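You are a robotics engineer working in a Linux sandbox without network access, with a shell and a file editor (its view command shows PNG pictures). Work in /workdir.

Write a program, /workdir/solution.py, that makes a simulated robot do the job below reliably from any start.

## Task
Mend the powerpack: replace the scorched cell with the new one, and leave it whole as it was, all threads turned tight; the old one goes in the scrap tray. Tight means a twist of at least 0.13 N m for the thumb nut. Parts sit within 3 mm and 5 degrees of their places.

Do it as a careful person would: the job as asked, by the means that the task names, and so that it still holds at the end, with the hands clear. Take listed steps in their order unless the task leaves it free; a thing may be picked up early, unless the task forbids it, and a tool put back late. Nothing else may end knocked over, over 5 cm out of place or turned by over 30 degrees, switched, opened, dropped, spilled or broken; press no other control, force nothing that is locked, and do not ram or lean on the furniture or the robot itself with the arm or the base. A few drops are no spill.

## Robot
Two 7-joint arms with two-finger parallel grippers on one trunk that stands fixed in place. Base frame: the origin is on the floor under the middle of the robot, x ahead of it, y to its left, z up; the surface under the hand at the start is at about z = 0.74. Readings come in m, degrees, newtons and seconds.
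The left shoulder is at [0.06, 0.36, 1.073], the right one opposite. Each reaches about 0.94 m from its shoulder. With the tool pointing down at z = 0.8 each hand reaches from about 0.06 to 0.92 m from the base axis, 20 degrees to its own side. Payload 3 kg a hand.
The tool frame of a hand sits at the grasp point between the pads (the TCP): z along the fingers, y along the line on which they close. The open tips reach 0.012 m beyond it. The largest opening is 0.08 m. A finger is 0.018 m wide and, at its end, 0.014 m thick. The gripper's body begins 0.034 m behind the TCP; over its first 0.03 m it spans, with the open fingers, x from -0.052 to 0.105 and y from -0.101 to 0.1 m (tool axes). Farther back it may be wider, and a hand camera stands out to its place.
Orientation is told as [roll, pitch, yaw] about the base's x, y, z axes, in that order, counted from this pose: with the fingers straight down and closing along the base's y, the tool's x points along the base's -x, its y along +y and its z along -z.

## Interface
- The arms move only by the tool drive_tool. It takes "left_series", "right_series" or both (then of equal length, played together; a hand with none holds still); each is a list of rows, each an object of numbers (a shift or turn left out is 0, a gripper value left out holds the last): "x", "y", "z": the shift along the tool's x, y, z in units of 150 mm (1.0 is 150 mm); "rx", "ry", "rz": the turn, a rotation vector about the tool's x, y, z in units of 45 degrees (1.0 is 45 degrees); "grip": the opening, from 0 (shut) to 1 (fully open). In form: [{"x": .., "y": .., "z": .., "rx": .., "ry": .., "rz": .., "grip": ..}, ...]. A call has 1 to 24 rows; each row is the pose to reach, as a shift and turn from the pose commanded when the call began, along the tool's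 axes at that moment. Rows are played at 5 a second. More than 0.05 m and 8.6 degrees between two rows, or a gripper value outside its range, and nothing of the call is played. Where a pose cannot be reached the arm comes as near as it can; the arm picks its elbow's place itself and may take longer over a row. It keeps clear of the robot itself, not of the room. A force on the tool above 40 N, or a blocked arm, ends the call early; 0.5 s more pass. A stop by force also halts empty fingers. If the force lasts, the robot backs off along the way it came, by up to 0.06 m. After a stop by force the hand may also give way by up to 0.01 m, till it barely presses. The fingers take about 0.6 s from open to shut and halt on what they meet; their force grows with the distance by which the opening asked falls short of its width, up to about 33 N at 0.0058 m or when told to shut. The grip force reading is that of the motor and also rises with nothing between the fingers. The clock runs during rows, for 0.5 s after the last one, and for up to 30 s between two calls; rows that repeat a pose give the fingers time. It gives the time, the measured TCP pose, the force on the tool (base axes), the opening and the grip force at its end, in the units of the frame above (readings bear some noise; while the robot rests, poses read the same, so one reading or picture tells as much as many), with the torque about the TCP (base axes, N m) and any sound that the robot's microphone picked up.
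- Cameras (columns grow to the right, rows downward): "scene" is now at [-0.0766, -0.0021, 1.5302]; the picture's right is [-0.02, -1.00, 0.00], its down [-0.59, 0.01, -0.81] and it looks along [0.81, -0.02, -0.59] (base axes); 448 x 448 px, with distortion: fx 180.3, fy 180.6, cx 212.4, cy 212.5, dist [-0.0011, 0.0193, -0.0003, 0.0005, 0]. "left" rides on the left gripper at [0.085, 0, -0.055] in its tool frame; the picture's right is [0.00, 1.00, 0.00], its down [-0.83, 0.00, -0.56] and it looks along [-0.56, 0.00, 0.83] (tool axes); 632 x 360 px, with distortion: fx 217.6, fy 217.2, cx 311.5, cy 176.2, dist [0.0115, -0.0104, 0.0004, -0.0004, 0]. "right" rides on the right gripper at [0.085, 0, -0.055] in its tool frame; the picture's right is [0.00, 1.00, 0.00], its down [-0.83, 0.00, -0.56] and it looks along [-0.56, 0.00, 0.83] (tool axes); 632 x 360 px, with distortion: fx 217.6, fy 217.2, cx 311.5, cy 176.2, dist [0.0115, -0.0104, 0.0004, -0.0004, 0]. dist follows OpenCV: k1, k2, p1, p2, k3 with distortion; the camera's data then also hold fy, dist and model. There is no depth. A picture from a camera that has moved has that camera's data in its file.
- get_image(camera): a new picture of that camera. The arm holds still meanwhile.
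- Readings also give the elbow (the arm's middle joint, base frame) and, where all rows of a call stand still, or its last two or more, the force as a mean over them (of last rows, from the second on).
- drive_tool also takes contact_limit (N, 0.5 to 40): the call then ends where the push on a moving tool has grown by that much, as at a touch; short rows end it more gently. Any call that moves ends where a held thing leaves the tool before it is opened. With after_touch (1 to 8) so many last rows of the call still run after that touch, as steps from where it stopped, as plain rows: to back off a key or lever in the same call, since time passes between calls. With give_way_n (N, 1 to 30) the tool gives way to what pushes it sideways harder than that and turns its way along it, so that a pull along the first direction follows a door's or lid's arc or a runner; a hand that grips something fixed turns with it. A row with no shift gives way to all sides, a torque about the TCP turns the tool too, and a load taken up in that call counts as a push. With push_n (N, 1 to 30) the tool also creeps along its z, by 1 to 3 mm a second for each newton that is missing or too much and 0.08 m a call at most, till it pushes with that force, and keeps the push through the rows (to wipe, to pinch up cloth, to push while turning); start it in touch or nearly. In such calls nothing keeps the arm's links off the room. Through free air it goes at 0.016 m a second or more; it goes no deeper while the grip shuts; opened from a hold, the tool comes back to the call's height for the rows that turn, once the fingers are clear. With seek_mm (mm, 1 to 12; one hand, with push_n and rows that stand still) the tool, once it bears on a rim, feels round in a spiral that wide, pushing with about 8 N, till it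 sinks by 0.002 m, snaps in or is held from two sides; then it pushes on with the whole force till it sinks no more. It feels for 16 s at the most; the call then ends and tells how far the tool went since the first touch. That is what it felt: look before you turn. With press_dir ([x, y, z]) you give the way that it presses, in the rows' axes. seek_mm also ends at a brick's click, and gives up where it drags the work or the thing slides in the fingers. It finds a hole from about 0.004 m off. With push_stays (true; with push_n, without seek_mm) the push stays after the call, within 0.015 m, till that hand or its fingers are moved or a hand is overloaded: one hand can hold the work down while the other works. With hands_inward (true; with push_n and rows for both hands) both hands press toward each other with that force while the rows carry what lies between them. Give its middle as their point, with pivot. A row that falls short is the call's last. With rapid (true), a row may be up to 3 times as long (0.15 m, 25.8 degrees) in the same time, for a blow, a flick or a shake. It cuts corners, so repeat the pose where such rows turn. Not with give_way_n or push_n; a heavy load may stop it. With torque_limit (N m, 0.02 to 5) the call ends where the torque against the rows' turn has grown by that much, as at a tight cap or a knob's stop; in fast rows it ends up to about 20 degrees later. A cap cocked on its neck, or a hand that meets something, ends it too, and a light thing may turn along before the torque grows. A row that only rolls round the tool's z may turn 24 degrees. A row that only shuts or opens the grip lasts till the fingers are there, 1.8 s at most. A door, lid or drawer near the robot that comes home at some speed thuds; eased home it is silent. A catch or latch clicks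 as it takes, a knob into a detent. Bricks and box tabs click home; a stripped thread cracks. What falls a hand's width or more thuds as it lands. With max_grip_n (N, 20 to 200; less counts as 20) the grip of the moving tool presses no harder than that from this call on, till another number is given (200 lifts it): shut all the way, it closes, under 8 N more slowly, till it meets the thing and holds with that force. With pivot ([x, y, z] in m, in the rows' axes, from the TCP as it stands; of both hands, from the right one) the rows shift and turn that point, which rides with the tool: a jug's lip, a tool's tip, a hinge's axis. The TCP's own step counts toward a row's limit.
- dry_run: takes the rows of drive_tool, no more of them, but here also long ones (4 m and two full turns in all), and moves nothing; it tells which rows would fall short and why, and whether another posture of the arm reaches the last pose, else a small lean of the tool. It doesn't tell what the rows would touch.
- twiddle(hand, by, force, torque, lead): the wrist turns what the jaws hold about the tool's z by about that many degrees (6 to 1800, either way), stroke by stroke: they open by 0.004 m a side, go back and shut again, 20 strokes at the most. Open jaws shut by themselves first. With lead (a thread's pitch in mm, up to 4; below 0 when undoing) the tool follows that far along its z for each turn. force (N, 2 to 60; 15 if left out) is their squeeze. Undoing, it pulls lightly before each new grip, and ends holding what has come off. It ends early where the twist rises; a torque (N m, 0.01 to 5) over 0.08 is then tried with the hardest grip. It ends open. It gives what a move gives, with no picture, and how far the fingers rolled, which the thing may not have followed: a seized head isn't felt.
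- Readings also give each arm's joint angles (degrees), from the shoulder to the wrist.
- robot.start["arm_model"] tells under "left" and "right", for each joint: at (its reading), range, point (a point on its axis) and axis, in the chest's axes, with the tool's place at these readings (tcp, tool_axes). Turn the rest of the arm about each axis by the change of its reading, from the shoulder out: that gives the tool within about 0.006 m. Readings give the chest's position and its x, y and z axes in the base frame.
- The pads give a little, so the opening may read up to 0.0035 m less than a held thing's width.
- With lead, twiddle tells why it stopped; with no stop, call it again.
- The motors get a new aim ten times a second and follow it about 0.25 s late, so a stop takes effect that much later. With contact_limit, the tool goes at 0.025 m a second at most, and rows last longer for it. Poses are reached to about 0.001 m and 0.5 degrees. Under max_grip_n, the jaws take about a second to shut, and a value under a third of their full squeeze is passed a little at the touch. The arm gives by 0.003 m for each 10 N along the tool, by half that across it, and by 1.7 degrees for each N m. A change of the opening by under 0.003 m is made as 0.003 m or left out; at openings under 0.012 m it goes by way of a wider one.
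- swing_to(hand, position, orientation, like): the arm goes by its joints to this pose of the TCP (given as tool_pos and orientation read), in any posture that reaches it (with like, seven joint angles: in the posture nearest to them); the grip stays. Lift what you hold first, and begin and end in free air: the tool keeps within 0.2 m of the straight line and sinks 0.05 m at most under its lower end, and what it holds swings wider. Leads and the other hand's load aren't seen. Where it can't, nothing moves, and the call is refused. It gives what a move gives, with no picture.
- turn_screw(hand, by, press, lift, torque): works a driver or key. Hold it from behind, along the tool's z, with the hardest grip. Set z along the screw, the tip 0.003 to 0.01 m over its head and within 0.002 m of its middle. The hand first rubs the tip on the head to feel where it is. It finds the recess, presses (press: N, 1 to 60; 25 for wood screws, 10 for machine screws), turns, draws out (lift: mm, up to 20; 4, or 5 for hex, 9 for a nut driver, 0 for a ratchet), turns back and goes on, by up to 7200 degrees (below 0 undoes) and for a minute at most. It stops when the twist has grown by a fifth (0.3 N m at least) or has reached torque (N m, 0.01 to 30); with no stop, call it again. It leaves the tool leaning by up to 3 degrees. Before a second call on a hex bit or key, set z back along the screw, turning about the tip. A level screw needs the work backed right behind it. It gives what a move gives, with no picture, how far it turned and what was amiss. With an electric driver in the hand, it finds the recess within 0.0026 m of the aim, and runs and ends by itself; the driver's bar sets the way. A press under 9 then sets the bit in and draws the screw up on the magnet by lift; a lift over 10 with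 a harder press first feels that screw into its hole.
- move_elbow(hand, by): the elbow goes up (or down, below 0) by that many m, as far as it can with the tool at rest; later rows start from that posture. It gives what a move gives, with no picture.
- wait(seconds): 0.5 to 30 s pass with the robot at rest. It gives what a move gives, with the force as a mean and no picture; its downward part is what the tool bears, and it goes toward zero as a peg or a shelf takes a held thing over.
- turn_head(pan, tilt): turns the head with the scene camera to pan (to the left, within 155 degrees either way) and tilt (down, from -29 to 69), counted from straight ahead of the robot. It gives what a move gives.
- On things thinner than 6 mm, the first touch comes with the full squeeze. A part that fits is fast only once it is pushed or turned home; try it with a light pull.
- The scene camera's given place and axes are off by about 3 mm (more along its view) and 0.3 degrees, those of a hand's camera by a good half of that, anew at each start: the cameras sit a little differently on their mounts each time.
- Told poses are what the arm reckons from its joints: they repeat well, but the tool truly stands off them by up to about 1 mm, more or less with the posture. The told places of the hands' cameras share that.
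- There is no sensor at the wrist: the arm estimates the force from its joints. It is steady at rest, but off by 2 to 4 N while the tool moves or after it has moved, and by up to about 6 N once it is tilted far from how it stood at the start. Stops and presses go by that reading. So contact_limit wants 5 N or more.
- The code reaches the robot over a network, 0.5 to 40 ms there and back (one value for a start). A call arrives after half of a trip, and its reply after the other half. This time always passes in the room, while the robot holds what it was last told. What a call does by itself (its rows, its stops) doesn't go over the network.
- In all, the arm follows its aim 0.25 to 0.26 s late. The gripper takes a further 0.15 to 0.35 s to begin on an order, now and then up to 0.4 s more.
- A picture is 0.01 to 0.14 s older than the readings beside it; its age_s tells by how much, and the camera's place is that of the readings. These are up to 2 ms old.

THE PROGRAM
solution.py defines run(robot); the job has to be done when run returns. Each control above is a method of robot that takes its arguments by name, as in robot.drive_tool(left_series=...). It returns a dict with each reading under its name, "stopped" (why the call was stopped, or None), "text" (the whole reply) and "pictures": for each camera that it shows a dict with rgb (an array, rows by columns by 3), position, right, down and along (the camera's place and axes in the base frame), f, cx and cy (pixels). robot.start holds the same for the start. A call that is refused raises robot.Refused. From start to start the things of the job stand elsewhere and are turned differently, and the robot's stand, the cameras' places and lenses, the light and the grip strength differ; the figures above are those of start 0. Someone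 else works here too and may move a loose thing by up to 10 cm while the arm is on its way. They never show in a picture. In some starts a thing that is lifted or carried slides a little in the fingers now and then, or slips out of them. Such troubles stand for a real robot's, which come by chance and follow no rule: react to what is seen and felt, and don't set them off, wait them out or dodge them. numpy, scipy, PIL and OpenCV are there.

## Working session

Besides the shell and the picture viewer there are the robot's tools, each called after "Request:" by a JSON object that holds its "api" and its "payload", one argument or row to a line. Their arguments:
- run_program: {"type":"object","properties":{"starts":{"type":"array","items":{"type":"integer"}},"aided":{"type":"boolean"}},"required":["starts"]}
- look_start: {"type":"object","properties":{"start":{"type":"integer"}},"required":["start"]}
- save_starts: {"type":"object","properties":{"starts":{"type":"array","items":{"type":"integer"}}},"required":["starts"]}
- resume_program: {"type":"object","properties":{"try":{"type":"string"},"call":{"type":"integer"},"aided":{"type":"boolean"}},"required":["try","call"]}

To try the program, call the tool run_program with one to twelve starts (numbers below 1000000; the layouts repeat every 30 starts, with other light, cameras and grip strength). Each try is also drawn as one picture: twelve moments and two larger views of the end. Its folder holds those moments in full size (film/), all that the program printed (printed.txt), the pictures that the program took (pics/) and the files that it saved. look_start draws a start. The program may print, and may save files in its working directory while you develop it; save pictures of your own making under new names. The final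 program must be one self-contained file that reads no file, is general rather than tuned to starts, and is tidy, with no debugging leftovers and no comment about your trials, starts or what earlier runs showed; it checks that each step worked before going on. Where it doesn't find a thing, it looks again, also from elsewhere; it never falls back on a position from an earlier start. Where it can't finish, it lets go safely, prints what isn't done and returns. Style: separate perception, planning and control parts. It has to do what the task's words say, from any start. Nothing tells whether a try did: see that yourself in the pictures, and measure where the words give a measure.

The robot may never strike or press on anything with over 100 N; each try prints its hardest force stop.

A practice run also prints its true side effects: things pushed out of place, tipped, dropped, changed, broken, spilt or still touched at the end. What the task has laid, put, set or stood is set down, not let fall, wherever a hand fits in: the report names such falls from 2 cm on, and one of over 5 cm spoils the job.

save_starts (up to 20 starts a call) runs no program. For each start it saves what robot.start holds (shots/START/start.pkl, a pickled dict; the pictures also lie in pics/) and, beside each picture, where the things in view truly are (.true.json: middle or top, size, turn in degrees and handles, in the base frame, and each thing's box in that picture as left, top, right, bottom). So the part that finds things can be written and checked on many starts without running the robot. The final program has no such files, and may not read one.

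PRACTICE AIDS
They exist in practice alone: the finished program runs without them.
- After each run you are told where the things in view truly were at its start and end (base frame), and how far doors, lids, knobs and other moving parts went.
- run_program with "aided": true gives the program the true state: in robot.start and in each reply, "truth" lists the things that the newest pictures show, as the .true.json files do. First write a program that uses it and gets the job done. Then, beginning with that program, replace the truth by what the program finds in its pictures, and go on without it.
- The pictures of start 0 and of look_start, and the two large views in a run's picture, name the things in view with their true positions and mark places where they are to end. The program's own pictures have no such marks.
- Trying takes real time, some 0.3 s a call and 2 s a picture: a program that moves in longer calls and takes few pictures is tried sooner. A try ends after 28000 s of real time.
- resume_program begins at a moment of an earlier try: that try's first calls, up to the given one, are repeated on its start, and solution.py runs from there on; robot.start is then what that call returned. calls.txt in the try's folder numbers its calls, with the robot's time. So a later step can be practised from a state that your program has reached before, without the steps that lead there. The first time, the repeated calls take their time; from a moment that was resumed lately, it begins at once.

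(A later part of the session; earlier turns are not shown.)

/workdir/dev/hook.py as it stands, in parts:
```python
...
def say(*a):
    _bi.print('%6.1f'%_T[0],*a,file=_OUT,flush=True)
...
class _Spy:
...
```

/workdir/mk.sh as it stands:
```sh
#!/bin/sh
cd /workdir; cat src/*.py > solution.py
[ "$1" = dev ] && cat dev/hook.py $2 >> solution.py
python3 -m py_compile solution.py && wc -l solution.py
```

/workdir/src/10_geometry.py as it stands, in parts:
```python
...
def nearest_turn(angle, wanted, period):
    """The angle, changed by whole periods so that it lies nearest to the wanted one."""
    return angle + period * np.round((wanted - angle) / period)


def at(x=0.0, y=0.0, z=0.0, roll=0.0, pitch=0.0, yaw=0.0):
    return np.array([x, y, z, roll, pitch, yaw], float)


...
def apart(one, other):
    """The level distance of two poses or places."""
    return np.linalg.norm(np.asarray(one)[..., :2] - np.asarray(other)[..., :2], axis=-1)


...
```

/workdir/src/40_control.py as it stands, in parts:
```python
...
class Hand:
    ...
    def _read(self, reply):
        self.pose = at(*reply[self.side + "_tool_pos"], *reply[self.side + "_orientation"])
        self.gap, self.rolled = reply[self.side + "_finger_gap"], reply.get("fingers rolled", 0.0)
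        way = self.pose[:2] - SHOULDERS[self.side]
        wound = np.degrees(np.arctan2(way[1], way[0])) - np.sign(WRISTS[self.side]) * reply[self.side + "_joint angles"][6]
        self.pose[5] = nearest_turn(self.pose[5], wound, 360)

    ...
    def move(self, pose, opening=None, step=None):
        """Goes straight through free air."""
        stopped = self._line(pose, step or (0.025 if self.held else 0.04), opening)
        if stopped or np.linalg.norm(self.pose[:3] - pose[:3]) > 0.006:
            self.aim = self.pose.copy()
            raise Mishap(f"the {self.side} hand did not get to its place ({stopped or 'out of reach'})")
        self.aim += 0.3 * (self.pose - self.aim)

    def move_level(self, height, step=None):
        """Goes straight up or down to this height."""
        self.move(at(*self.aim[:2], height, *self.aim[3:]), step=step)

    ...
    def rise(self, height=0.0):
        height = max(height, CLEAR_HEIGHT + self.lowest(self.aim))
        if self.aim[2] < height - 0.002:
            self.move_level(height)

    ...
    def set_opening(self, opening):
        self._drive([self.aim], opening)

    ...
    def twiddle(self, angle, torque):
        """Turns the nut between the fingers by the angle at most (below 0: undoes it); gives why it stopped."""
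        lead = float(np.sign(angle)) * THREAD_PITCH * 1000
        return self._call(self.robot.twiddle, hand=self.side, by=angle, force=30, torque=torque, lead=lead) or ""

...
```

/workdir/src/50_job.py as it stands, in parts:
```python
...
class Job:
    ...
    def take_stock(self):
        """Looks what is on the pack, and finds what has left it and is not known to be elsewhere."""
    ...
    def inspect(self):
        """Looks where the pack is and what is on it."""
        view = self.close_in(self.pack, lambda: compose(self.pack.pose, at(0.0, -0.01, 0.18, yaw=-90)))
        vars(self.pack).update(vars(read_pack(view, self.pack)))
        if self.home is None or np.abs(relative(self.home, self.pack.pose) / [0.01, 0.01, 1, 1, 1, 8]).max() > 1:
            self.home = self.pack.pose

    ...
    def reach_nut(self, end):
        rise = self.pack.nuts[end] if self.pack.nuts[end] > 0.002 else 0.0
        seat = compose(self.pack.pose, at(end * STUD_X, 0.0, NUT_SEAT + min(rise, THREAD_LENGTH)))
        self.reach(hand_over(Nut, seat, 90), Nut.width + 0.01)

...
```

Request:
{"api": "run_program", "payload": {
  "starts": [0,6,11],
  "aided": true
}}

```text
start 0: the program ran to its end; ended at 105 s after 99 calls; force stops 0; side effects: bp nut1 is still touched; picture: runs/030_start0/film.png
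truly, at the start (base frame, m): cell frame middle [0.613, -0.095, 0.81], turned -90.0 degrees; contact lid middle [0.613, -0.095, 0.822], turned -90.0 degrees; new cell middle [0.534, -0.098, 0.773], turned 146.0 degrees; thumb nut middle [0.613, -0.032, 0.836], turned -90.0 degrees; thumb nut middle [0.613, -0.158, 0.836], turned -90.0 degrees; scrap tray top [0.528, 0.032, 0.744], turned 3.0 degrees; grey keycap middle [0.696, 0.142, 0.745], turned -97.0 degrees; orange keycap middle [0.644, 0.142, 0.745], turned -90.0 degrees; orange keycap middle [0.696, 0.19, 0.745], turned -97.0 degrees; grey keycap middle [0.644, 0.19, 0.745], turned -90.0 degrees; cell stand middle [0.613, 0.055, 0.751], turned -90.0 degrees; teal keycap middle [0.696, 0.238, 0.745], turned -83.0 degrees; black knob middle [0.775, 0.205, 0.748], turned -90.0 degrees; teal keycap middle [0.644, 0.238, 0.745], turned -83.0 degrees; swab tube middle [0.52, -0.344, 0.785], turned -90.0 degrees; lens fluid bottle middle [0.53, -0.397, 0.774], turned -90.0 degrees
truly, at the end (base frame, m): cell frame middle [0.615, -0.094, 0.81], turned -89.0 degrees; contact lid middle [0.615, -0.094, 0.822], turned -89.0 degrees; battery cell middle [0.614, -0.061, 0.781], turned -89.0 degrees; battery cell middle [0.614, -0.083, 0.781], turned -89.0 degrees; new cell middle [0.534, -0.098, 0.773], turned 146.0 degrees; battery cell middle [0.615, -0.128, 0.781], turned -89.0 degrees; thumb nut middle [0.614, -0.031, 0.836], turned -89.0 degrees; thumb nut middle [0.615, -0.157, 0.836], turned -130.0 degrees; scorched cell middle [0.615, -0.106, 0.781], turned -89.0 degrees; scrap tray top [0.528, 0.032, 0.744], turned 3.0 degrees; powerpack base middle [0.615, -0.094, 0.79], turned -89.0 degrees; swab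 tube middle [0.52, -0.344, 0.785], turned -90.0 degrees; scrap tray middle [0.528, 0.032, 0.752], turned 3.0 degrees; cell stand middle [0.613, 0.055, 0.751], turned -90.0 degrees; lens fluid bottle middle [0.53, -0.397, 0.774], turned -90.0 degrees; cleaning caddy middle [0.533, -0.422, 0.752], turned -90.0 degrees

start 6: the program ran to its end; ended at 112 s after 101 calls; force stops 0; side effects: bp nut1 is still touched; picture: runs/030_start6/film.png
truly, at the start (base frame, m): contact lid middle [0.513, 0.005, 0.822], turned -90.0 degrees; new cell middle [0.351, 0.109, 0.773], turned 143.0 degrees; thumb nut middle [0.513, 0.068, 0.836], turned -90.0 degrees; thumb nut middle [0.513, -0.058, 0.836], turned -90.0 degrees; scrap tray top [0.535, -0.145, 0.744], turned -90.0 degrees; cell stand middle [0.513, 0.155, 0.751], turned -90.0 degrees; orange keycap middle [0.544, 0.242, 0.745], turned -90.0 degrees; grey keycap middle [0.543, 0.29, 0.745], turned -90.0 degrees; grey keycap middle [0.596, 0.242, 0.745], turned -97.0 degrees; scrap tray middle [0.535, -0.145, 0.752], turned -90.0 degrees; orange keycap middle [0.596, 0.29, 0.745], turned -97.0 degrees; teal keycap middle [0.543, 0.338, 0.745], turned -83.0 degrees; teal keycap middle [0.596, 0.338, 0.745], turned -83.0 degrees; swab tube middle [0.42, -0.244, 0.785], turned -90.0 degrees; cleaning caddy middle [0.433, -0.322, 0.752], turned -90.0 degrees; green cloth middle [0.755, -0.397, 0.758], its own corners [[0.816, -0.3, 0.743], [0.733, -0.369, 0.741], [0.672, -0.501, 0.741], [0.827, -0.375, 0.741]], 22% lying open
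truly, at the end (base frame, m): cell frame middle [0.513, 0.005, 0.81], turned -90.0 degrees; contact lid middle [0.513, 0.005, 0.822], turned -90.0 degrees; battery cell middle [0.513, 0.039, 0.781], turned -90.0 degrees; battery cell middle [0.513, 0.016, 0.781], turned -90.0 degrees; new cell middle [0.351, 0.109, 0.773], turned 143.0 degrees; battery cell middle [0.513, -0.029, 0.781], turned -90.0 degrees; thumb nut middle [0.513, 0.068, 0.836], turned -90.0 degrees; thumb nut middle [0.513, -0.058, 0.836], turned -130.0 degrees; scorched cell middle [0.513, -0.006, 0.781], turned -90.0 degrees; scrap tray top [0.535, -0.145, 0.744], turned -90.0 degrees; powerpack base middle [0.513, 0.005, 0.79], turned -90.0 degrees; scrap tray middle [0.535, -0.145, 0.752], turned -90.0 degrees; swab tube middle [0.42, -0.244, 0.785], turned -90.0 degrees; cell stand middle [0.513, 0.155, 0.751], turned -90.0 degrees; lens fluid bottle middle [0.43, -0.297, 0.774], turned -90.0 degrees; powerpack leaflet middle [0.784, 0.03, 0.873], turned -103.0 degrees

start 11: the program ran to its end; ended at 107 s after 99 calls; force stops 0; side effects: bp nut1 is still touched; picture: runs/030_start11/film.png
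truly, at the start (base frame, m): cell frame middle [0.563, 0.055, 0.81], turned -90.0 degrees; contact lid middle [0.563, 0.055, 0.822], turned -90.0 degrees; new cell middle [0.5, -0.029, 0.773], turned -102.0 degrees; thumb nut middle [0.563, 0.118, 0.836], turned -90.0 degrees; thumb nut middle [0.563, -0.008, 0.836], turned -90.0 degrees; scrap tray top [0.585, -0.095, 0.744], turned -90.0 degrees; cleaning caddy middle [0.483, -0.272, 0.752], turned -90.0 degrees; swab tube middle [0.47, -0.194, 0.785], turned -90.0 degrees; lens fluid bottle middle [0.48, -0.247, 0.774], turned -90.0 degrees; putty pot middle [0.475, -0.317, 0.769], turned -90.0 degrees; scrap tray middle [0.585, -0.095, 0.752], turned -90.0 degrees; green cloth middle [0.805, -0.347, 0.758], its own corners [[0.866, -0.25, 0.743], [0.783, -0.318, 0.741], [0.722, -0.451, 0.741], [0.877, -0.325, 0.741]], 22% lying open; cell stand middle [0.563, 0.205, 0.751], turned -90.0 degrees; red lens brush middle [0.38, -0.212, 0.788], turned -90.0 degrees; air blower middle [0.385, -0.277, 0.798], turned -90.0 degrees; screen spray middle [0.39, -0.344, 0.795], turned -90.0 degrees
truly, at the end (base frame, m): cell frame middle [0.563, 0.056, 0.81], turned -90.0 degrees; contact lid middle [0.563, 0.055, 0.822], turned -90.0 degrees; battery cell middle [0.563, 0.089, 0.781], turned -90.0 degrees; battery cell middle [0.563, 0.067, 0.781], turned -90.0 degrees; new cell middle [0.5, -0.029, 0.773], turned -102.0 degrees; battery cell middle [0.563, 0.022, 0.781], turned -90.0 degrees; thumb nut middle [0.563, 0.119, 0.836], turned -90.0 degrees; thumb nut middle [0.563, -0.007, 0.836], turned -129.0 degrees; scorched cell middle [0.563, 0.044, 0.781], turned -90.0 degrees; scrap tray top [0.585, -0.095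, 0.744], turned -90.0 degrees; powerpack base middle [0.563, 0.056, 0.79], turned -90.0 degrees; scrap tray middle [0.585, -0.095, 0.752], turned -90.0 degrees; swab tube middle [0.47, -0.194, 0.785], turned -90.0 degrees; cell stand middle [0.563, 0.205, 0.751], turned -90.0 degrees; lens fluid bottle middle [0.48, -0.247, 0.774], turned -90.0 degrees; cleaning caddy middle [0.483, -0.272, 0.752], turned -90.0 degrees
```

```bash
cd /workdir && for s in 6 11 0; do grep -E "push|turn|sound|crack" runs/030_start$s/trace.txt | sed -E "s/'pow': \([^)]*\),? ?//; s/[{}']//g; s/  +/ /g" | cut -c7-130; done
```

```text
push 0
turn 0.01 yaw 90.0 z 843.4 Fz -1.4 T 0.1 con: ([0.513, 0.005], -90.0), nut: -90.0, 
turn 0.01 yaw 90.0 z 843.4 Fz -1.3 T 0.1 con: ([0.513, 0.005], -90.0), nut: -90.0, 
turn -5 yaw 94.6 z 843.4 Fz -1.4 T 0.13 con: ([0.513, 0.005], -90.0), nut: -85.0, 
turn -5 yaw 99.6 z 843.4 Fz 0.1 T 0.1 con: ([0.513, 0.005], -90.0), nut: -80.0, 
turn -5 yaw 105.0 z 843.4 Fz -1.0 T 0.13 con: ([0.513, 0.005], -90.0), nut: -75.0, 
turn -5 yaw 109.6 z 843.4 Fz -0.6 T 0.11 con: ([0.513, 0.005], -90.0), nut: -70.0, 
turn -20 yaw 129.9 z 843.5 Fz -0.6 T 0.24 con: ([0.513, 0.005], -90.0), nut: -50.0, 
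turn -20 yaw 149.9 z 843.5 Fz -2.4 T 0.26 con: ([0.513, 0.005], -90.0), nut: -30.0, 
turn -20 yaw 170.0 z 843.6 Fz -0.9 T 0.3 con: ([0.513, 0.005], -90.0), nut: -10.0, 
turn -20 yaw 189.7 z 843.6 Fz -0.2 T 0.3 con: ([0.513, 0.005], -90.0), nut: 10.0, 
turn 10 yaw 179.8 z 843.6 Fz 0.0 T 0.34 con: ([0.513, 0.005], -90.0), nut: 0.0, 
turn 10 yaw 169.8 z 843.6 Fz -1.1 T 0.26 con: ([0.513, 0.005], -90.0), nut: -10.0, 
turn 10 yaw 159.9 z 843.6 Fz -1.3 T 0.21 con: ([0.513, 0.005], -90.0), nut: -20.0, 
turn 10 yaw 149.9 z 843.5 Fz 1.1 T 0.24 con: ([0.513, 0.005], -90.0), nut: -30.0, 
turn 10 yaw 139.9 z 843.5 Fz -0.5 T 0.23 con: ([0.513, 0.005], -90.0), nut: -40.0, 
turn 10 yaw 130.0 z 843.5 Fz -0.6 T 0.14 con: ([0.513, 0.005], -90.0), nut: -50.0, 
turn 5 yaw 125.0 z 843.5 Fz 0.3 T 0.21 con: ([0.513, 0.005], -90.0), nut: -55.0, 
turn 5 yaw 119.9 z 843.5 Fz -1.9 T 0.18 con: ([0.513, 0.005], -90.0), nut: -60.0, 
turn 5 yaw 114.9 z 843.5 Fz -1.8 T 0.16 con: ([0.513, 0.005], -90.0), nut: -65.0, 
turn 5 yaw 109.9 z 843.4 Fz -1.0 T 0.15 con: ([0.513, 0.005], -90.0), nut: -70.0, 
turn 5 yaw 105.1 z 843.4 Fz -1.4 T 0.23 con: ([0.513, 0.005], -90.0), nut: -75.0, 
turn 5 yaw 99.8 z 843.4 Fz 0.0 T 0.31 con: ([0.513, 0.005], -90.0), nut: -80.0, 
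turn 5 yaw 94.9 z 843.4 Fz -0.2 T 0.23 con: ([0.513, 0.005], -90.0), nut: -85.0, 
turn 5 yaw 90.1 z 843.4 Fz 0.1 T 0.18 con: ([0.513, 0.005], -90.0), nut: -90.0, 
 turn 5 yaw 85.2 z 843.4 Fz -2.2 T 0.29 con: ([0.513, 0.005], -90.0), nut: -95.0, 
 turn 5 yaw 80.1 z 843.4 Fz -0.1 T 0.28 con: ([0.513, 0.005], -90.0), nut: -100.0, 
 turn 5 yaw 75.1 z 843.4 Fz 1.4 T 0.25 con: ([0.513, 0.005], -90.0), nut: -105.0, 
 turn 5 yaw 70.1 z 843.4 Fz -2.4 T 0.22 con: ([0.513, 0.005], -90.0), nut: -110.0, 
 turn 5 yaw 65.1 z 843.4 Fz -1.4 T 0.21 con: ([0.513, 0.005], -90.0), nut: -115.0, 
 turn 5 yaw 60.0 z 843.4 Fz 0.7 T 0.13 con: ([0.513, 0.005], -90.0), nut: -120.0, 
 turn 5 yaw 55.3 z 843.3 Fz -1.2 T 0.24 con: ([0.513, 0.005], -90.0), nut: -125.0, 
 turn 5 yaw 50.1 z 843.3 Fz -2.0 T 0.17 con: ([0.513, 0.005], -90.0), nut: -130.0, 
push 12
turn 0.01 yaw 89.7 z 844.0 Fz 8.6 T -0.09 con: ([0.563, 0.055], -90.0), nut: -90.0, 
turn 0.01 yaw 89.7 z 844.0 Fz 11.0 T -0.07 con: ([0.563, 0.055], -90.0), nut: -90.0, 
turn -5 yaw 94.5 z 844.0 Fz 11.2 T -0.08 con: ([0.563, 0.055], -90.0), nut: -85.0, 
turn -5 yaw 99.6 z 843.9 Fz 13.6 T -0.05 con: ([0.563, 0.055], -90.0), nut: -80.0, 
turn -5 yaw 104.5 z 843.9 Fz 10.1 T -0.1 con: ([0.563, 0.055], -90.0), nut: -75.0, 
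turn -5 yaw 109.8 z 843.8 Fz 12.5 T -0.11 con: ([0.563, 0.055], -90.0), nut: -70.0, 
turn -20 yaw 129.7 z 843.8 Fz 12.6 T -0.04 con: ([0.563, 0.055], -90.0), nut: -50.0, 
turn -20 yaw 149.7 z 843.8 Fz 9.9 T -0.06 con: ([0.563, 0.055], -90.0), nut: -30.0, 
turn -20 yaw 169.7 z 843.8 Fz 13.9 T -0.07 con: ([0.563, 0.055], -90.0), nut: -11.0, 
turn -20 yaw 190.0 z 843.5 Fz 10.4 T -0.03 con: ([0.563, 0.055], -90.0), nut: 10.0, 
turn 10 yaw 179.9 z 843.4 Fz 9.8 T -0.06 con: ([0.563, 0.055], -90.0), nut: 0.0, 
turn 10 yaw 170.0 z 843.4 Fz 12.7 T 0.08 con: ([0.563, 0.055], -90.0), nut: -10.0, 
turn 10 yaw 160.0 z 843.4 Fz 11.3 T 0.02 con: ([0.563, 0.055], -90.0), nut: -20.0, 
turn 10 yaw 149.9 z 843.3 Fz 11.1 T -0.01 con: ([0.563, 0.055], -90.0), nut: -30.0, 
turn 10 yaw 140.1 z 843.3 Fz 10.6 T -0.02 con: ([0.563, 0.055], -90.0), nut: -40.0, 
turn 10 yaw 130.0 z 843.3 Fz 11.6 T 0.02 con: ([0.563, 0.055], -90.0), nut: -50.0, 
turn 5 yaw 125.0 z 843.6 Fz 12.3 T 0.05 con: ([0.563, 0.055], -90.0), nut: -55.0, 
turn 5 yaw 120.1 z 843.6 Fz 11.8 T -0.01 con: ([0.563, 0.055], -90.0), nut: -60.0, 
turn 5 yaw 115.0 z 843.6 Fz 12.2 T 0.01 con: ([0.563, 0.055], -90.0), nut: -65.0, 
turn 5 yaw 110.1 z 843.6 Fz 9.3 T 0.0 con: ([0.563, 0.055], -90.0), nut: -70.0, 
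turn 5 yaw 105.2 z 843.5 Fz 11.8 T 0.0 con: ([0.563, 0.055], -90.0), nut: -75.0, 
turn 5 yaw 100.2 z 843.5 Fz 12.4 T -0.08 con: ([0.563, 0.055], -90.0), nut: -80.0, 
turn 5 yaw 94.7 z 843.5 Fz 11.9 T -0.03 con: ([0.563, 0.055], -90.0), nut: -85.0, 
turn 5 yaw 90.2 z 843.5 Fz 10.7 T -0.04 con: ([0.563, 0.055], -90.0), nut: -90.0, 
turn 5 yaw 84.9 z 843.5 Fz 11.9 T -0.06 con: ([0.563, 0.055], -90.0), nut: -95.0, 
turn 5 yaw 80.1 z 843.5 Fz 12.6 T -0.06 con: ([0.563, 0.055], -90.0), nut: -100.0, 
turn 5 yaw 75.1 z 843.5 Fz 9.7 T 0.03 con: ([0.563, 0.055], -90.0), nut: -105.0, 
 turn 5 yaw 70.2 z 843.5 Fz 11.2 T 0.04 con: ([0.563, 0.055], -90.0), nut: -110.0, 
 turn 5 yaw 65.0 z 843.5 Fz 12.3 T 0.04 con: ([0.563, 0.055], -90.0), nut: -115.0, 
 turn 5 yaw 60.2 z 843.4 Fz 11.2 T 0.04 con: ([0.563, 0.055], -90.0), nut: -120.0, 
 turn 5 yaw 55.1 z 843.1 Fz 13.3 T 0.08 con: ([0.563, 0.055], -90.0), nut: -125.0, 
 turn 5 yaw 50.0 z 843.1 Fz 12.0 T 0.0 con: ([0.563, 0.055], -90.0), nut: -129.0, 
push 25
turn 0.01 yaw 90.0 z 843.3 Fz 15.7 T 0.09 con: ([0.613, -0.095], -90.0), nut: -90.0, 
turn 0.01 yaw 90.0 z 843.3 Fz 21.6 T 0.11 con: ([0.613, -0.095], -90.0), nut: -90.0, 
turn -5 yaw 94.8 z 843.2 Fz 24.2 T 0.01 con: ([0.613, -0.095], -90.0), nut: -85.0, 
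turn -5 yaw 100.0 z 843.1 Fz 24.6 T 0.02 con: ([0.613, -0.095], -90.0), nut: -80.0, 
turn -5 yaw 104.9 z 843.0 Fz 24.7 T -0.04 con: ([0.613, -0.095], -90.0), nut: -75.0, 
turn -5 yaw 110.0 z 843.0 Fz 24.2 T -0.04 con: ([0.614, -0.095], -90.0), nut: -70.0, 
turn -20 yaw 129.8 z 842.9 Fz 24.0 T 0.07 con: ([0.613, -0.095], -90.0), nut: -50.0, 
turn -20 yaw 149.6 z 843.0 Fz 26.7 T 0.05 con: ([0.614, -0.095], -90.0), nut: -31.0, 
turn -20 yaw 169.9 z 843.2 Fz 27.4 T -0.03 con: ([0.614, -0.095], -90.0), nut: -10.0, 
turn -20 yaw 189.9 z 843.2 Fz 24.4 T 0.01 con: ([0.614, -0.095], -90.0), nut: 10.0, 
turn 10 yaw 179.9 z 843.1 Fz 27.5 T -0.01 con: ([0.614, -0.095], -90.0), nut: 0.0, 
turn 10 yaw 170.1 z 843.1 Fz 26.9 T 0.07 con: ([0.614, -0.095], -90.0), nut: -10.0, 
turn 10 yaw 159.9 z 843.0 Fz 21.8 T 0.06 con: ([0.614, -0.095], -90.0), nut: -20.0, 
turn 10 yaw 150.2 z 843.0 Fz 26.3 T 0.03 con: ([0.614, -0.095], -90.0), nut: -30.0, 
turn 10 yaw 140.2 z 843.0 Fz 26.0 T 0.1 con: ([0.614, -0.095], -89.0), nut: -40.0, 
turn 10 yaw 130.3 z 843.0 Fz 22.0 T 0.04 con: ([0.614, -0.095], -89.0), nut: -50.0, 
turn 5 yaw 125.0 z 842.9 Fz 28.5 T 0.16 con: ([0.614, -0.095], -89.0), nut: -55.0, 
turn 5 yaw 120.0 z 842.9 Fz 24.2 T 0.14 con: ([0.614, -0.095], -89.0), nut: -60.0, 
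turn 5 yaw 114.9 z 842.9 Fz 24.0 T 0.09 con: ([0.614, -0.095], -89.0), nut: -65.0, 
turn 5 yaw 110.1 z 842.9 Fz 26.4 T 0.09 con: ([0.614, -0.094], -89.0), nut: -70.0, 
turn 5 yaw 105.1 z 842.9 Fz 23.3 T 0.09 con: ([0.614, -0.094], -89.0), nut: -75.0, 
turn 5 yaw 99.9 z 842.9 Fz 25.9 T 0.16 con: ([0.614, -0.094], -89.0), nut: -80.0, 
turn 5 yaw 94.9 z 842.9 Fz 26.4 T 0.12 con: ([0.614, -0.094], -89.0), nut: -85.0, 
turn 5 yaw 90.1 z 842.9 Fz 24.2 T 0.1 con: ([0.614, -0.094], -89.0), nut: -90.0, 
turn 5 yaw 85.3 z 843.0 Fz 24.5 T 0.19 con: ([0.614, -0.094], -89.0), nut: -95.0, 
turn 5 yaw 80.2 z 842.9 Fz 24.3 T 0.24 con: ([0.615, -0.094], -89.0), nut: -100.0, 
turn 5 yaw 75.1 z 842.9 Fz 27.7 T 0.11 con: ([0.615, -0.094], -89.0), nut: -105.0, 
turn 5 yaw 70.4 z 842.9 Fz 25.0 T 0.18 con: ([0.615, -0.094], -89.0), nut: -110.0, 
 turn 5 yaw 65.2 z 842.9 Fz 22.9 T 0.12 con: ([0.615, -0.094], -89.0), nut: -115.0, 
 turn 5 yaw 60.1 z 842.9 Fz 26.4 T 0.13 con: ([0.615, -0.094], -89.0), nut: -120.0, 
 turn 5 yaw 55.1 z 842.9 Fz 25.4 T 0.17 con: ([0.615, -0.094], -89.0), nut: -125.0, 
 turn 5 yaw 50.3 z 842.9 Fz 24.9 T 0.09 con: ([0.615, -0.094], -89.0), nut: -130.0, 
```

```bash
cd /workdir && cat > dev/x_twist.py <<'E'
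def run(robot):
    spy=_Spy(robot); job=Job(spy); hand=job.hand
    job.take_stock()
    k=int(round(job.pack.pose[0]/0.05))%3   # 0.513->1, 0.563->2, 0.613->0
    push={1:0,2:12,0:25}[k]; say('push',push)
    def truth():
        spy.get_image(camera='right'); t={}
        for x in spy.truth:
            if x['name'] in('contact lid',): t['lid']=(x['centre'][:2],x['yaw'])
            if x['name']=='thumb nut' and apart(np.array(x['centre']),hand.pose)<0.02: t['nut']=x['yaw']
        return t
    def T(): return np.mean([spy.wait(seconds=0.5)['right_ft_torque'][2] for _ in range(3)]).round(3)
    job.reach_nut(-1); z=hand.aim[2]
    for i in range(12):
        hand.move(at(*hand.pose[:2],z,yaw=105)); hand.set_opening(0.0); t0=T()
        o={'push_n':push} if push else {}
        if push: spy.drive_tool(right_series=[{}]*5,**o)
        r=spy.drive_tool(right_series=[{'rz':2*(i+1)/45} for i in range(15)],**o); t1=T()
        if push: r=spy.drive_tool(right_series=[{'z':-push*0.0003/0.15}])
        hand._read(r); hand.aim=hand.pose.copy(); t2=T(); hand.set_opening(0.028); t3=T()
        say('turn',30*(i+1),'z %.1f'%(hand.pose[2]*1e3),'T',t0,t1,t2,t3,'diff %.2f'%(t1-t3),r['stopped'] or '',truth())
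        if abs(nearest_turn(truth().get('lid',(0,-90))[1]+90,0,180))>25: break
E
./mk.sh dev dev/x_twist.py
```

```text
1515 solution.py
```

Request:
{"api": "run_program", "payload": {
  "starts": [0,6,11],
  "aided": true
}}

```text
start 0: the program crashed; ended at 195 s after 155 calls; force stops 0; side effects: bp lid is still touched; picture: runs/031_start0/film.png
truly, at the start (base frame, m): cell frame middle [0.613, -0.095, 0.81], turned -90.0 degrees; contact lid middle [0.613, -0.095, 0.822], turned -90.0 degrees; new cell middle [0.534, -0.098, 0.773], turned 146.0 degrees; thumb nut middle [0.613, -0.032, 0.836], turned -90.0 degrees; thumb nut middle [0.613, -0.158, 0.836], turned -90.0 degrees; scrap tray top [0.528, 0.032, 0.744], turned 3.0 degrees; grey keycap middle [0.696, 0.142, 0.745], turned -97.0 degrees; orange keycap middle [0.644, 0.142, 0.745], turned -90.0 degrees; orange keycap middle [0.696, 0.19, 0.745], turned -97.0 degrees; grey keycap middle [0.644, 0.19, 0.745], turned -90.0 degrees; cell stand middle [0.613, 0.055, 0.751], turned -90.0 degrees; teal keycap middle [0.696, 0.238, 0.745], turned -83.0 degrees; black knob middle [0.775, 0.205, 0.748], turned -90.0 degrees; teal keycap middle [0.644, 0.238, 0.745], turned -83.0 degrees; swab tube middle [0.52, -0.344, 0.785], turned -90.0 degrees; lens fluid bottle middle [0.53, -0.397, 0.774], turned -90.0 degrees
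truly, at the end (base frame, m): cell frame middle [0.641, -0.092, 0.81], turned -114.0 degrees; contact lid middle [0.641, -0.093, 0.822], turned -114.0 degrees; battery cell middle [0.655, -0.062, 0.781], turned -115.0 degrees; battery cell middle [0.646, -0.082, 0.781], turned -114.0 degrees; new cell middle [0.534, -0.098, 0.773], turned 146.0 degrees; battery cell middle [0.627, -0.123, 0.781], turned -114.0 degrees; thumb nut middle [0.667, -0.035, 0.836], turned -115.0 degrees; thumb nut middle [0.615, -0.15, 0.836], turned 99.0 degrees; scorched cell middle [0.637, -0.102, 0.781], turned -114.0 degrees; scrap tray top [0.528, 0.032, 0.744], turned 3.0 degrees; powerpack base middle [0.641, -0.092, 0.79], turned -115.0 degrees; swab tube middle [0.52, -0.344, 0.785], turned -90.0 degrees; scrap tray middle [0.528, 0.032, 0.752], turned 3.0 degrees; cell stand middle [0.613, 0.055, 0.751], turned -90.0 degrees; lens fluid bottle middle [0.53, -0.397, 0.774], turned -90.0 degrees; cleaning caddy middle [0.533, -0.422, 0.752], turned -90.0 degrees
Traceback (most recent call last):
  File "solution.py", line 1508, in run
    hand.move(at(*hand.pose[:2],z,yaw=105)); hand.set_opening(0.0); t0=T()
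    ~~~~~~~~~^^^^^^^^^^^^^^^^^^^^^^^^^^^^^^
  File "solution.py", line 899, in move
    raise Mishap(f"the {self.side} hand did not get to its place ({stopped or 'out of reach'})")
<run_path>.Mishap: the right hand did not get to its place (out of reach)

start 6: the program ran to its end; ended at 182 s after 144 calls; force stops 0; side effects: bp base was pushed out of place; picture: runs/031_start6/film.png
truly, at the start (base frame, m): contact lid middle [0.513, 0.005, 0.822], turned -90.0 degrees; new cell middle [0.351, 0.109, 0.773], turned 143.0 degrees; thumb nut middle [0.513, 0.068, 0.836], turned -90.0 degrees; thumb nut middle [0.513, -0.058, 0.836], turned -90.0 degrees; scrap tray top [0.535, -0.145, 0.744], turned -90.0 degrees; cell stand middle [0.513, 0.155, 0.751], turned -90.0 degrees; orange keycap middle [0.544, 0.242, 0.745], turned -90.0 degrees; grey keycap middle [0.543, 0.29, 0.745], turned -90.0 degrees; grey keycap middle [0.596, 0.242, 0.745], turned -97.0 degrees; scrap tray middle [0.535, -0.145, 0.752], turned -90.0 degrees; orange keycap middle [0.596, 0.29, 0.745], turned -97.0 degrees; teal keycap middle [0.543, 0.338, 0.745], turned -83.0 degrees; teal keycap middle [0.596, 0.338, 0.745], turned -83.0 degrees; swab tube middle [0.42, -0.244, 0.785], turned -90.0 degrees; cleaning caddy middle [0.433, -0.322, 0.752], turned -90.0 degrees; green cloth middle [0.755, -0.397, 0.758], its own corners [[0.816, -0.3, 0.743], [0.733, -0.369, 0.741], [0.672, -0.501, 0.741], [0.827, -0.375, 0.741]], 22% lying open
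truly, at the end (base frame, m): cell frame middle [0.56, -0.015, 0.81], turned -138.0 degrees; contact lid middle [0.56, -0.015, 0.822], turned -138.0 degrees; new cell middle [0.351, 0.109, 0.773], turned 143.0 degrees; thumb nut middle [0.607, 0.028, 0.836], turned -138.0 degrees; thumb nut middle [0.513, -0.056, 0.836], turned 94.0 degrees; scrap tray top [0.535, -0.145, 0.744], turned -90.0 degrees; powerpack base middle [0.56, -0.014, 0.79], turned -138.0 degrees; scrap tray middle [0.535, -0.145, 0.752], turned -90.0 degrees; swab tube middle [0.42, -0.244, 0.785], turned -90.0 degrees; cell stand middle [0.513, 0.155, 0.751], turned -90.0 degrees; lens fluid bottle middle [0.43, -0.297, 0.774], turned -90.0 degrees; powerpack leaflet middle [0.784, 0.03, 0.873], turned -103.0 degrees; cleaning caddy middle [0.433, -0.322, 0.752], turned -90.0 degrees; red lens brush middle [0.33, -0.262, 0.788], turned -90.0 degrees; orange keycap middle [0.544, 0.242, 0.745], turned -90.0 degrees; grey keycap middle [0.596, 0.242, 0.745], turned -97.0 degrees

start 11: the program ran to its end; ended at 170 s after 134 calls; force stops 0; side effects: none; picture: runs/031_start11/film.png
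truly, at the start (base frame, m): cell frame middle [0.563, 0.055, 0.81], turned -90.0 degrees; contact lid middle [0.563, 0.055, 0.822], turned -90.0 degrees; new cell middle [0.5, -0.029, 0.773], turned -102.0 degrees; thumb nut middle [0.563, 0.118, 0.836], turned -90.0 degrees; thumb nut middle [0.563, -0.008, 0.836], turned -90.0 degrees; scrap tray top [0.585, -0.095, 0.744], turned -90.0 degrees; cleaning caddy middle [0.483, -0.272, 0.752], turned -90.0 degrees; swab tube middle [0.47, -0.194, 0.785], turned -90.0 degrees; lens fluid bottle middle [0.48, -0.247, 0.774], turned -90.0 degrees; putty pot middle [0.475, -0.317, 0.769], turned -90.0 degrees; scrap tray middle [0.585, -0.095, 0.752], turned -90.0 degrees; green cloth middle [0.805, -0.347, 0.758], its own corners [[0.866, -0.25, 0.743], [0.783, -0.318, 0.741], [0.722, -0.451, 0.741], [0.877, -0.325, 0.741]], 22% lying open; cell stand middle [0.563, 0.205, 0.751], turned -90.0 degrees; red lens brush middle [0.38, -0.212, 0.788], turned -90.0 degrees; air blower middle [0.385, -0.277, 0.798], turned -90.0 degrees; screen spray middle [0.39, -0.344, 0.795], turned -90.0 degrees
truly, at the end (base frame, m): cell frame middle [0.6, 0.046, 0.81], turned -125.0 degrees; contact lid middle [0.6, 0.046, 0.822], turned -125.0 degrees; new cell middle [0.5, -0.029, 0.773], turned -102.0 degrees; thumb nut middle [0.636, 0.098, 0.836], turned -125.0 degrees; thumb nut middle [0.563, -0.005, 0.836], turned 131.0 degrees; scrap tray top [0.585, -0.095, 0.744], turned -90.0 degrees; powerpack base middle [0.6, 0.047, 0.79], turned -126.0 degrees; scrap tray middle [0.585, -0.095, 0.752], turned -90.0 degrees; swab tube middle [0.47, -0.194, 0.785], turned -90.0 degrees; cell stand middle [0.563, 0.205, 0.751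], turned -90.0 degrees; lens fluid bottle middle [0.48, -0.247, 0.774], turned -90.0 degrees; cleaning caddy middle [0.483, -0.272, 0.752], turned -90.0 degrees; red lens brush middle [0.38, -0.212, 0.788], turned -90.0 degrees; orange keycap middle [0.593, 0.292, 0.745], turned -90.0 degrees; grey keycap middle [0.646, 0.292, 0.745], turned -97.0 degrees; air blower middle [0.385, -0.277, 0.798], turned -90.0 degrees
```

```bash
cd /workdir && for s in 6 11 0; do grep -E "push|turn|sound|crack" runs/031_start$s/trace.txt | sed -E "s/[{}']//g; s/  +/ /g" | cut -c7-130; done
```

```text
push 0
turn 30 z 843.7 T 0.063 0.043 0.047 0.017 diff 0.03 lid: ([0.513, 0.005], -90.0), nut: -120.0
 turn 60 z 843.7 T 0.13 0.12 0.113 0.073 diff 0.05 lid: ([0.514, 0.005], -90.0), nut: -150.0
 turn 90 z 843.4 T 0.087 0.12 0.127 0.067 diff 0.05 lid: ([0.514, 0.005], -90.0), nut: -179.0
 turn 120 z 843.5 T -0.09 0.067 0.063 -0.003 diff 0.07 lid: ([0.518, 0.005], -94.0), nut: 152.0
 turn 150 z 843.2 T 0.203 0.283 0.263 0.193 diff 0.09 lid: ([0.54, 0.0], -115.0), nut: 123.0
 turn 180 z 843.3 T 0.033 0.2 0.203 0.103 diff 0.10 lid: ([0.56, -0.015], -138.0), nut: 94.0
push 12
turn 30 z 844.0 T -0.01 0.017 0.01 -0.017 diff 0.03 lid: ([0.563, 0.055], -90.0), nut: -120.0
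 turn 60 z 842.4 T 0.013 -0.077 -0.08 -0.13 diff 0.05 lid: ([0.564, 0.055], -90.0), nut: -150.0
 turn 90 z 842.3 T -0.01 0.16 0.007 -0.137 diff 0.30 lid: ([0.58, 0.054], -105.0), nut: -176.0
 turn 120 z 842.7 T -0.003 -0.043 -0.063 -0.003 diff -0.04 lid: ([0.58, 0.054], -106.0), nut: 154.0
 turn 150 z 842.3 T -0.047 0.307 0.083 -0.043 diff 0.35 lid: ([0.6, 0.046], -125.0), nut: 131.0
push 25
turn 30 z 842.8 T 0.05 0.113 0.1 0.113 diff 0.00 lid: ([0.614, -0.095], -90.0), nut: -119.0
 turn 60 z 842.5 T 0.073 0.103 0.067 0.067 diff 0.04 lid: ([0.614, -0.094], -89.0), nut: -148.0
 turn 90 z 842.8 T 0.07 0.15 0.103 0.103 diff 0.05 lid: ([0.614, -0.093], -89.0), nut: -177.0
 turn 120 z 842.6 T -0.033 0.143 0.137 0.08 diff 0.06 lid: ([0.613, -0.093], -89.0), nut: 153.0
 turn 150 z 842.4 T 0.02 0.233 0.207 0.14 diff 0.09 lid: ([0.612, -0.092], -89.0), nut: 125.0
 turn 180 z 841.9 T 0.03 0.127 -0.007 0.04 diff 0.09 lid: ([0.641, -0.093], -114.0), nut: 99.0
```

```bash
cd /workdir && cat > dev/x_twist.py <<'E'
def run(robot):
    spy=_Spy(robot); job=Job(spy); hand=job.hand
    job.take_stock()
    def truth():
        spy.get_image(camera='right'); t={}
        for x in spy.truth:
            if x['name'] in('contact lid',): t['lid']=x['yaw']
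            if x['name']=='thumb nut' and apart(np.array(x['centre']),hand.pose)<0.02: t['nut']=x['yaw']
        return t
    job.reach_nut(-1); hand.move_level(0.8465); P=hand.aim.copy()
    def go(yaw): hand.move(at(*P[:3],yaw=yaw))
    def stroke(by,step,L):
        n=int(abs(by)/step); y=hand.pose[5]
        r=spy.r.drive_tool(right_series=[{'rz':by*(i+1)/n/45} for i in range(n)],torque_limit=L); hand._read(r); hand.aim=hand.pose.copy()
        return '%.2f:%s'%(L,'%.0f'%abs(y-hand.pose[5]) if r['stopped'] else '-')
    def series(name,grip=True):
        out=[]
        for L in (0.04,0.06,0.08,0.10,0.13,0.16,0.2,0.25):
            if grip: hand.set_opening(0.026); hand.set_opening(0.0)
            out.append(stroke(10,1,L)); go(90)
        say('turn',name,'own',*out,truth())
        if not grip: return
        out=[]
        for L in (0.07,0.10,0.13,0.16,0.2):
            hand.set_opening(0.026); go(90); a=truth()
            r=spy.r.twiddle(hand='right',by=6,force=30,torque=L,lead=0.8); hand._read(r); hand.aim=hand.pose.copy(); b=truth()
            d=nearest_turn(a['nut']-b['nut'],0,360)
            out.append('%.2f:%s/%.0f'%(L,'T' if 'torque' in (r['stopped'] or '') else r['stopped'] or '-',d))
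            go(90-d); hand.set_opening(0.0); go(90)
        say('turn',name,'twiddle',*out,truth())
    def turn(by):
        hand.set_opening(0.026); go(90+by); hand.set_opening(0.0); go(90)
    series('air',False)
    series('initial')
    turn(-100); series('-100'); turn(-100); series('-200'); turn(100); turn(100)
    turn(50); series('+50'); turn(50); series('+100')
E
./mk.sh dev dev/x_twist.py
```

```text
1529 solution.py
```

Request:
{"api": "run_program", "payload": {
  "starts": [0,6],
  "aided": true
}}

```text
start 0: the program ran to its end; ended at 665 s after 446 calls; force stops 0; side effects: bp nut1 is still touched; picture: runs/032_start0/film.png
truly, at the start (base frame, m): cell frame middle [0.613, -0.095, 0.81], turned -90.0 degrees; contact lid middle [0.613, -0.095, 0.822], turned -90.0 degrees; new cell middle [0.534, -0.098, 0.773], turned 146.0 degrees; thumb nut middle [0.613, -0.032, 0.836], turned -90.0 degrees; thumb nut middle [0.613, -0.158, 0.836], turned -90.0 degrees; scrap tray top [0.528, 0.032, 0.744], turned 3.0 degrees; grey keycap middle [0.696, 0.142, 0.745], turned -97.0 degrees; orange keycap middle [0.644, 0.142, 0.745], turned -90.0 degrees; orange keycap middle [0.696, 0.19, 0.745], turned -97.0 degrees; grey keycap middle [0.644, 0.19, 0.745], turned -90.0 degrees; cell stand middle [0.613, 0.055, 0.751], turned -90.0 degrees; teal keycap middle [0.696, 0.238, 0.745], turned -83.0 degrees; black knob middle [0.775, 0.205, 0.748], turned -90.0 degrees; teal keycap middle [0.644, 0.238, 0.745], turned -83.0 degrees; swab tube middle [0.52, -0.344, 0.785], turned -90.0 degrees; lens fluid bottle middle [0.53, -0.397, 0.774], turned -90.0 degrees
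truly, at the end (base frame, m): cell frame middle [0.613, -0.096, 0.81], turned -90.0 degrees; contact lid middle [0.613, -0.096, 0.822], turned -90.0 degrees; new cell middle [0.534, -0.098, 0.773], turned 146.0 degrees; thumb nut middle [0.612, -0.033, 0.836], turned -90.0 degrees; thumb nut middle [0.613, -0.159, 0.836], turned 165.0 degrees; scrap tray top [0.528, 0.032, 0.744], turned 3.0 degrees; powerpack base middle [0.613, -0.096, 0.79], turned -90.0 degrees; swab tube middle [0.52, -0.344, 0.785], turned -90.0 degrees; scrap tray middle [0.528, 0.032, 0.752], turned 3.0 degrees; cell stand middle [0.613, 0.055, 0.751], turned -90.0 degrees; lens fluid bottle middle [0.53, -0.397, 0.774], turned -90.0 degrees; red lens brush middle [0.43, -0.362, 0.788], turned -90.0 degrees; cleaning caddy middle [0.533, -0.422, 0.752], turned -90.0 degrees; orange keycap middle [0.644, 0.142, 0.745], turned -90.0 degrees; grey keycap middle [0.696, 0.142, 0.745], turned -97.0 degrees; air blower middle [0.435, -0.427, 0.798], turned -90.0 degrees

start 6: the program ran to its end; ended at 696 s after 446 calls; force stops 0; side effects: bp nut1 is still touched; picture: runs/032_start6/film.png
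truly, at the start (base frame, m): contact lid middle [0.513, 0.005, 0.822], turned -90.0 degrees; new cell middle [0.351, 0.109, 0.773], turned 143.0 degrees; thumb nut middle [0.513, 0.068, 0.836], turned -90.0 degrees; thumb nut middle [0.513, -0.058, 0.836], turned -90.0 degrees; scrap tray top [0.535, -0.145, 0.744], turned -90.0 degrees; cell stand middle [0.513, 0.155, 0.751], turned -90.0 degrees; orange keycap middle [0.544, 0.242, 0.745], turned -90.0 degrees; grey keycap middle [0.543, 0.29, 0.745], turned -90.0 degrees; grey keycap middle [0.596, 0.242, 0.745], turned -97.0 degrees; scrap tray middle [0.535, -0.145, 0.752], turned -90.0 degrees; orange keycap middle [0.596, 0.29, 0.745], turned -97.0 degrees; teal keycap middle [0.543, 0.338, 0.745], turned -83.0 degrees; teal keycap middle [0.596, 0.338, 0.745], turned -83.0 degrees; swab tube middle [0.42, -0.244, 0.785], turned -90.0 degrees; cleaning caddy middle [0.433, -0.322, 0.752], turned -90.0 degrees; green cloth middle [0.755, -0.397, 0.758], its own corners [[0.816, -0.3, 0.743], [0.733, -0.369, 0.741], [0.672, -0.501, 0.741], [0.827, -0.375, 0.741]], 22% lying open
truly, at the end (base frame, m): cell frame middle [0.514, 0.004, 0.81], turned -90.0 degrees; contact lid middle [0.514, 0.004, 0.822], turned -90.0 degrees; new cell middle [0.351, 0.109, 0.773], turned 143.0 degrees; thumb nut middle [0.514, 0.067, 0.836], turned -90.0 degrees; thumb nut middle [0.513, -0.059, 0.836], turned 165.0 degrees; scrap tray top [0.535, -0.145, 0.744], turned -90.0 degrees; powerpack base middle [0.514, 0.004, 0.79], turned -90.0 degrees; scrap tray middle [0.535, -0.145, 0.752], turned -90.0 degrees; swab tube middle [0.42, -0.244, 0.785], turned -90.0 degrees; cell stand middle [0.513, 0.155, 0.751],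 turned -90.0 degrees; lens fluid bottle middle [0.43, -0.297, 0.774], turned -90.0 degrees; powerpack leaflet middle [0.784, 0.03, 0.873], turned -103.0 degrees; red lens brush middle [0.33, -0.262, 0.788], turned -90.0 degrees; cleaning caddy middle [0.433, -0.322, 0.752], turned -90.0 degrees; orange keycap middle [0.544, 0.242, 0.745], turned -90.0 degrees; grey keycap middle [0.596, 0.242, 0.745], turned -97.0 degrees
```

```bash
cd /workdir && for s in 6 0; do grep -E "push|turn|sound|crack" runs/032_start$s/trace.txt | sed -E "s/[{}']//g; s/  +/ /g" | cut -c7-230; done
```

```text
turn air own 0.04:- 0.06:2 0.08:- 0.10:9 0.13:- 0.16:- 0.20:- 0.25:- lid: -90.0, nut: -90.0
 turn initial own 0.04:0 0.06:0 0.08:1 0.10:- 0.13:4 0.16:- 0.20:- 0.25:- lid: -90.0, nut: -90.0
 turn initial twiddle 0.07:T/3 0.10:-/6 0.13:-/6 0.16:-/5 0.20:-/6 lid: -90.0, nut: -90.0
 turn -100 own 0.04:- 0.06:- 0.08:- 0.10:- 0.13:- 0.16:- 0.20:- 0.25:- lid: -90.0, nut: 12.0
 turn -100 twiddle 0.07:-/6 0.10:-/7 0.13:-/5 0.16:-/6 0.20:-/6 lid: -90.0, nut: 14.0
 turn -200 own 0.04:- 0.06:- 0.08:- 0.10:- 0.13:- 0.16:- 0.20:- 0.25:- lid: -90.0, nut: 111.0
 turn -200 twiddle 0.07:-/6 0.10:-/6 0.13:-/6 0.16:-/6 0.20:-/7 lid: -90.0, nut: 109.0
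 turn +50 own 0.04:0 0.06:0 0.08:0 0.10:0 0.13:1 0.16:4 0.20:8 0.25:- lid: -89.0, nut: -137.0
 turn +50 twiddle 0.07:T/0 0.10:T/0 0.13:T/5 0.16:-/4 0.20:-/4 lid: -89.0, nut: -137.0
 turn +100 own 0.04:0 0.06:0 0.08:0 0.10:0 0.13:0 0.16:0 0.20:1 0.25:4 lid: -90.0, nut: 167.0
 turn +100 twiddle 0.07:T/1 0.10:T/1 0.13:T/1 0.16:T/2 0.20:T/4 lid: -90.0, nut: 165.0
turn air own 0.04:2 0.06:6 0.08:- 0.10:1 0.13:- 0.16:- 0.20:- 0.25:- lid: -90.0, nut: -90.0
 turn initial own 0.04:1 0.06:0 0.08:- 0.10:1 0.13:2 0.16:- 0.20:7 0.25:- lid: -89.0, nut: -90.0
 turn initial twiddle 0.07:T/5 0.10:-/6 0.13:-/6 0.16:-/6 0.20:-/6 lid: -90.0, nut: -90.0
 turn -100 own 0.04:1 0.06:4 0.08:1 0.10:2 0.13:- 0.16:- 0.20:- 0.25:- lid: -90.0, nut: 11.0
 turn -100 twiddle 0.07:-/6 0.10:-/5 0.13:-/6 0.16:-/6 0.20:-/5 lid: -90.0, nut: 12.0
 turn -200 own 0.04:9 0.06:8 0.08:1 0.10:2 0.13:- 0.16:- 0.20:- 0.25:- lid: -90.0, nut: 110.0
 turn -200 twiddle 0.07:-/6 0.10:-/6 0.13:-/6 0.16:-/6 0.20:-/6 lid: -90.0, nut: 109.0
 turn +50 own 0.04:0 0.06:0 0.08:0 0.10:0 0.13:1 0.16:4 0.20:- 0.25:- lid: -90.0, nut: -137.0
 turn +50 twiddle 0.07:T/1 0.10:T/2 0.13:T/4 0.16:-/6 0.20:-/6 lid: -89.0, nut: -137.0
 turn +100 own 0.04:0 0.06:0 0.08:0 0.10:0 0.13:0 0.16:1 0.20:1 0.25:- lid: -90.0, nut: 166.0
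 turn +100 twiddle 0.07:T/1 0.10:T/0 0.13:T/1 0.16:T/1 0.20:T/3 lid: -90.0, nut: 165.0
```

```bash
cd /workdir && cat > dev/x_twist.py <<'E'
def run(robot):
    spy=_Spy(robot); job=Job(spy); hand=job.hand
    job.take_stock()
    k=int(round(job.pack.pose[0]/0.05))%3   # 0.513->1, 0.563->2, 0.613->0
    yaw,press={1:(90,0.003),2:(20,0.003),0:(20,0.0)}[k]; say('push',yaw,press)
    def truth():
        spy.get_image(camera='right'); t={}
        for x in spy.truth:
            if x['name'] in('contact lid',): t['lid']=x['yaw']
            if x['name']=='thumb nut' and apart(np.array(x['centre']),hand.pose)<0.02: t['nut']=x['yaw']
        return t
    def one(P,by,L,yaw):
        hand.move(at(*P[:2],0.8485,yaw=yaw),0.03); hand.set_opening(0.0)
        r=spy.drive_tool(right_series=[{'z':press/0.15}]*2); f=r['right_force'][2]; t=r['t']
        r=spy.r.twiddle(hand='right',by=by,force=60,torque=L,lead=0.8); hand._read(r); hand.aim=hand.pose.copy()
        say('turn',by,L,'F',f,'rolled',hand.rolled,'dyaw %.1f'%(hand.pose[5]-yaw),'z %.1f'%(hand.pose[2]*1e3),'dt %.1f'%(r['t']-t),(r['stopped'] or '')[:30],truth())
        return bool(r['stopped'])
    def at_nut(end):
        hand.rise(); job.inspect(); job.reach_nut(end); return hand.aim.copy()
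    P=at_nut(1)
    for L in (0.12,0.16,0.2,0.25):
        for _ in range(3):
            if one(P,25,L,yaw): break
    P=at_nut(-1); say('turn other')
    for L in (0.09,0.11,0.13,0.15,0.18,0.21):
        if not one(P,6,L,90): break
E
./mk.sh dev dev/x_twist.py; grep -h SLID runs/029_start*/trace.txt | cut -c8-150
```

```text
1519 solution.py
  #235 hold SLID [3.0 0.3 -13.8 | -0.1 0.2 -0.1] centre [562.6  58.1 872.1] true [0.562, 0.058, 0.872] yaw -90.0 tilt 1
  #306 hold SLID [5.7 0.0 -13.8 | 0.1 0.3 -0.0] centre [507.3  13.7 859. ] true [0.507, 0.013, 0.86] yaw -94.0 tilt 0
  #259 hold SLID [0.0 0.4 -13.1 | 0.0 0.0 7.4] centre [609.7 -44.4 849.7] true [0.61, -0.045, 0.85] yaw -83.0 tilt 0
  #106 hold SLID [0.2 -0.1 -15.9 | 0.0 0.1 0.1] centre [360.4 -64.3 785.3] true [0.36, -0.064, 0.785] yaw 179.0 tilt 0
  #85 hold SLID [0.1 0.1 -15.0 | 0.3 -0.0 0.0] centre [396.  -40.2 784.5] true [0.396, -0.04, 0.784] yaw -137.0 tilt 0
  #187 hold SLID [-2.9 -0.3 -14.0 | 0.0 0.4 4.0] centre [ 365.3 -108.2  786.6] true [0.365, -0.109, 0.787] yaw -175.0 tilt 0
```

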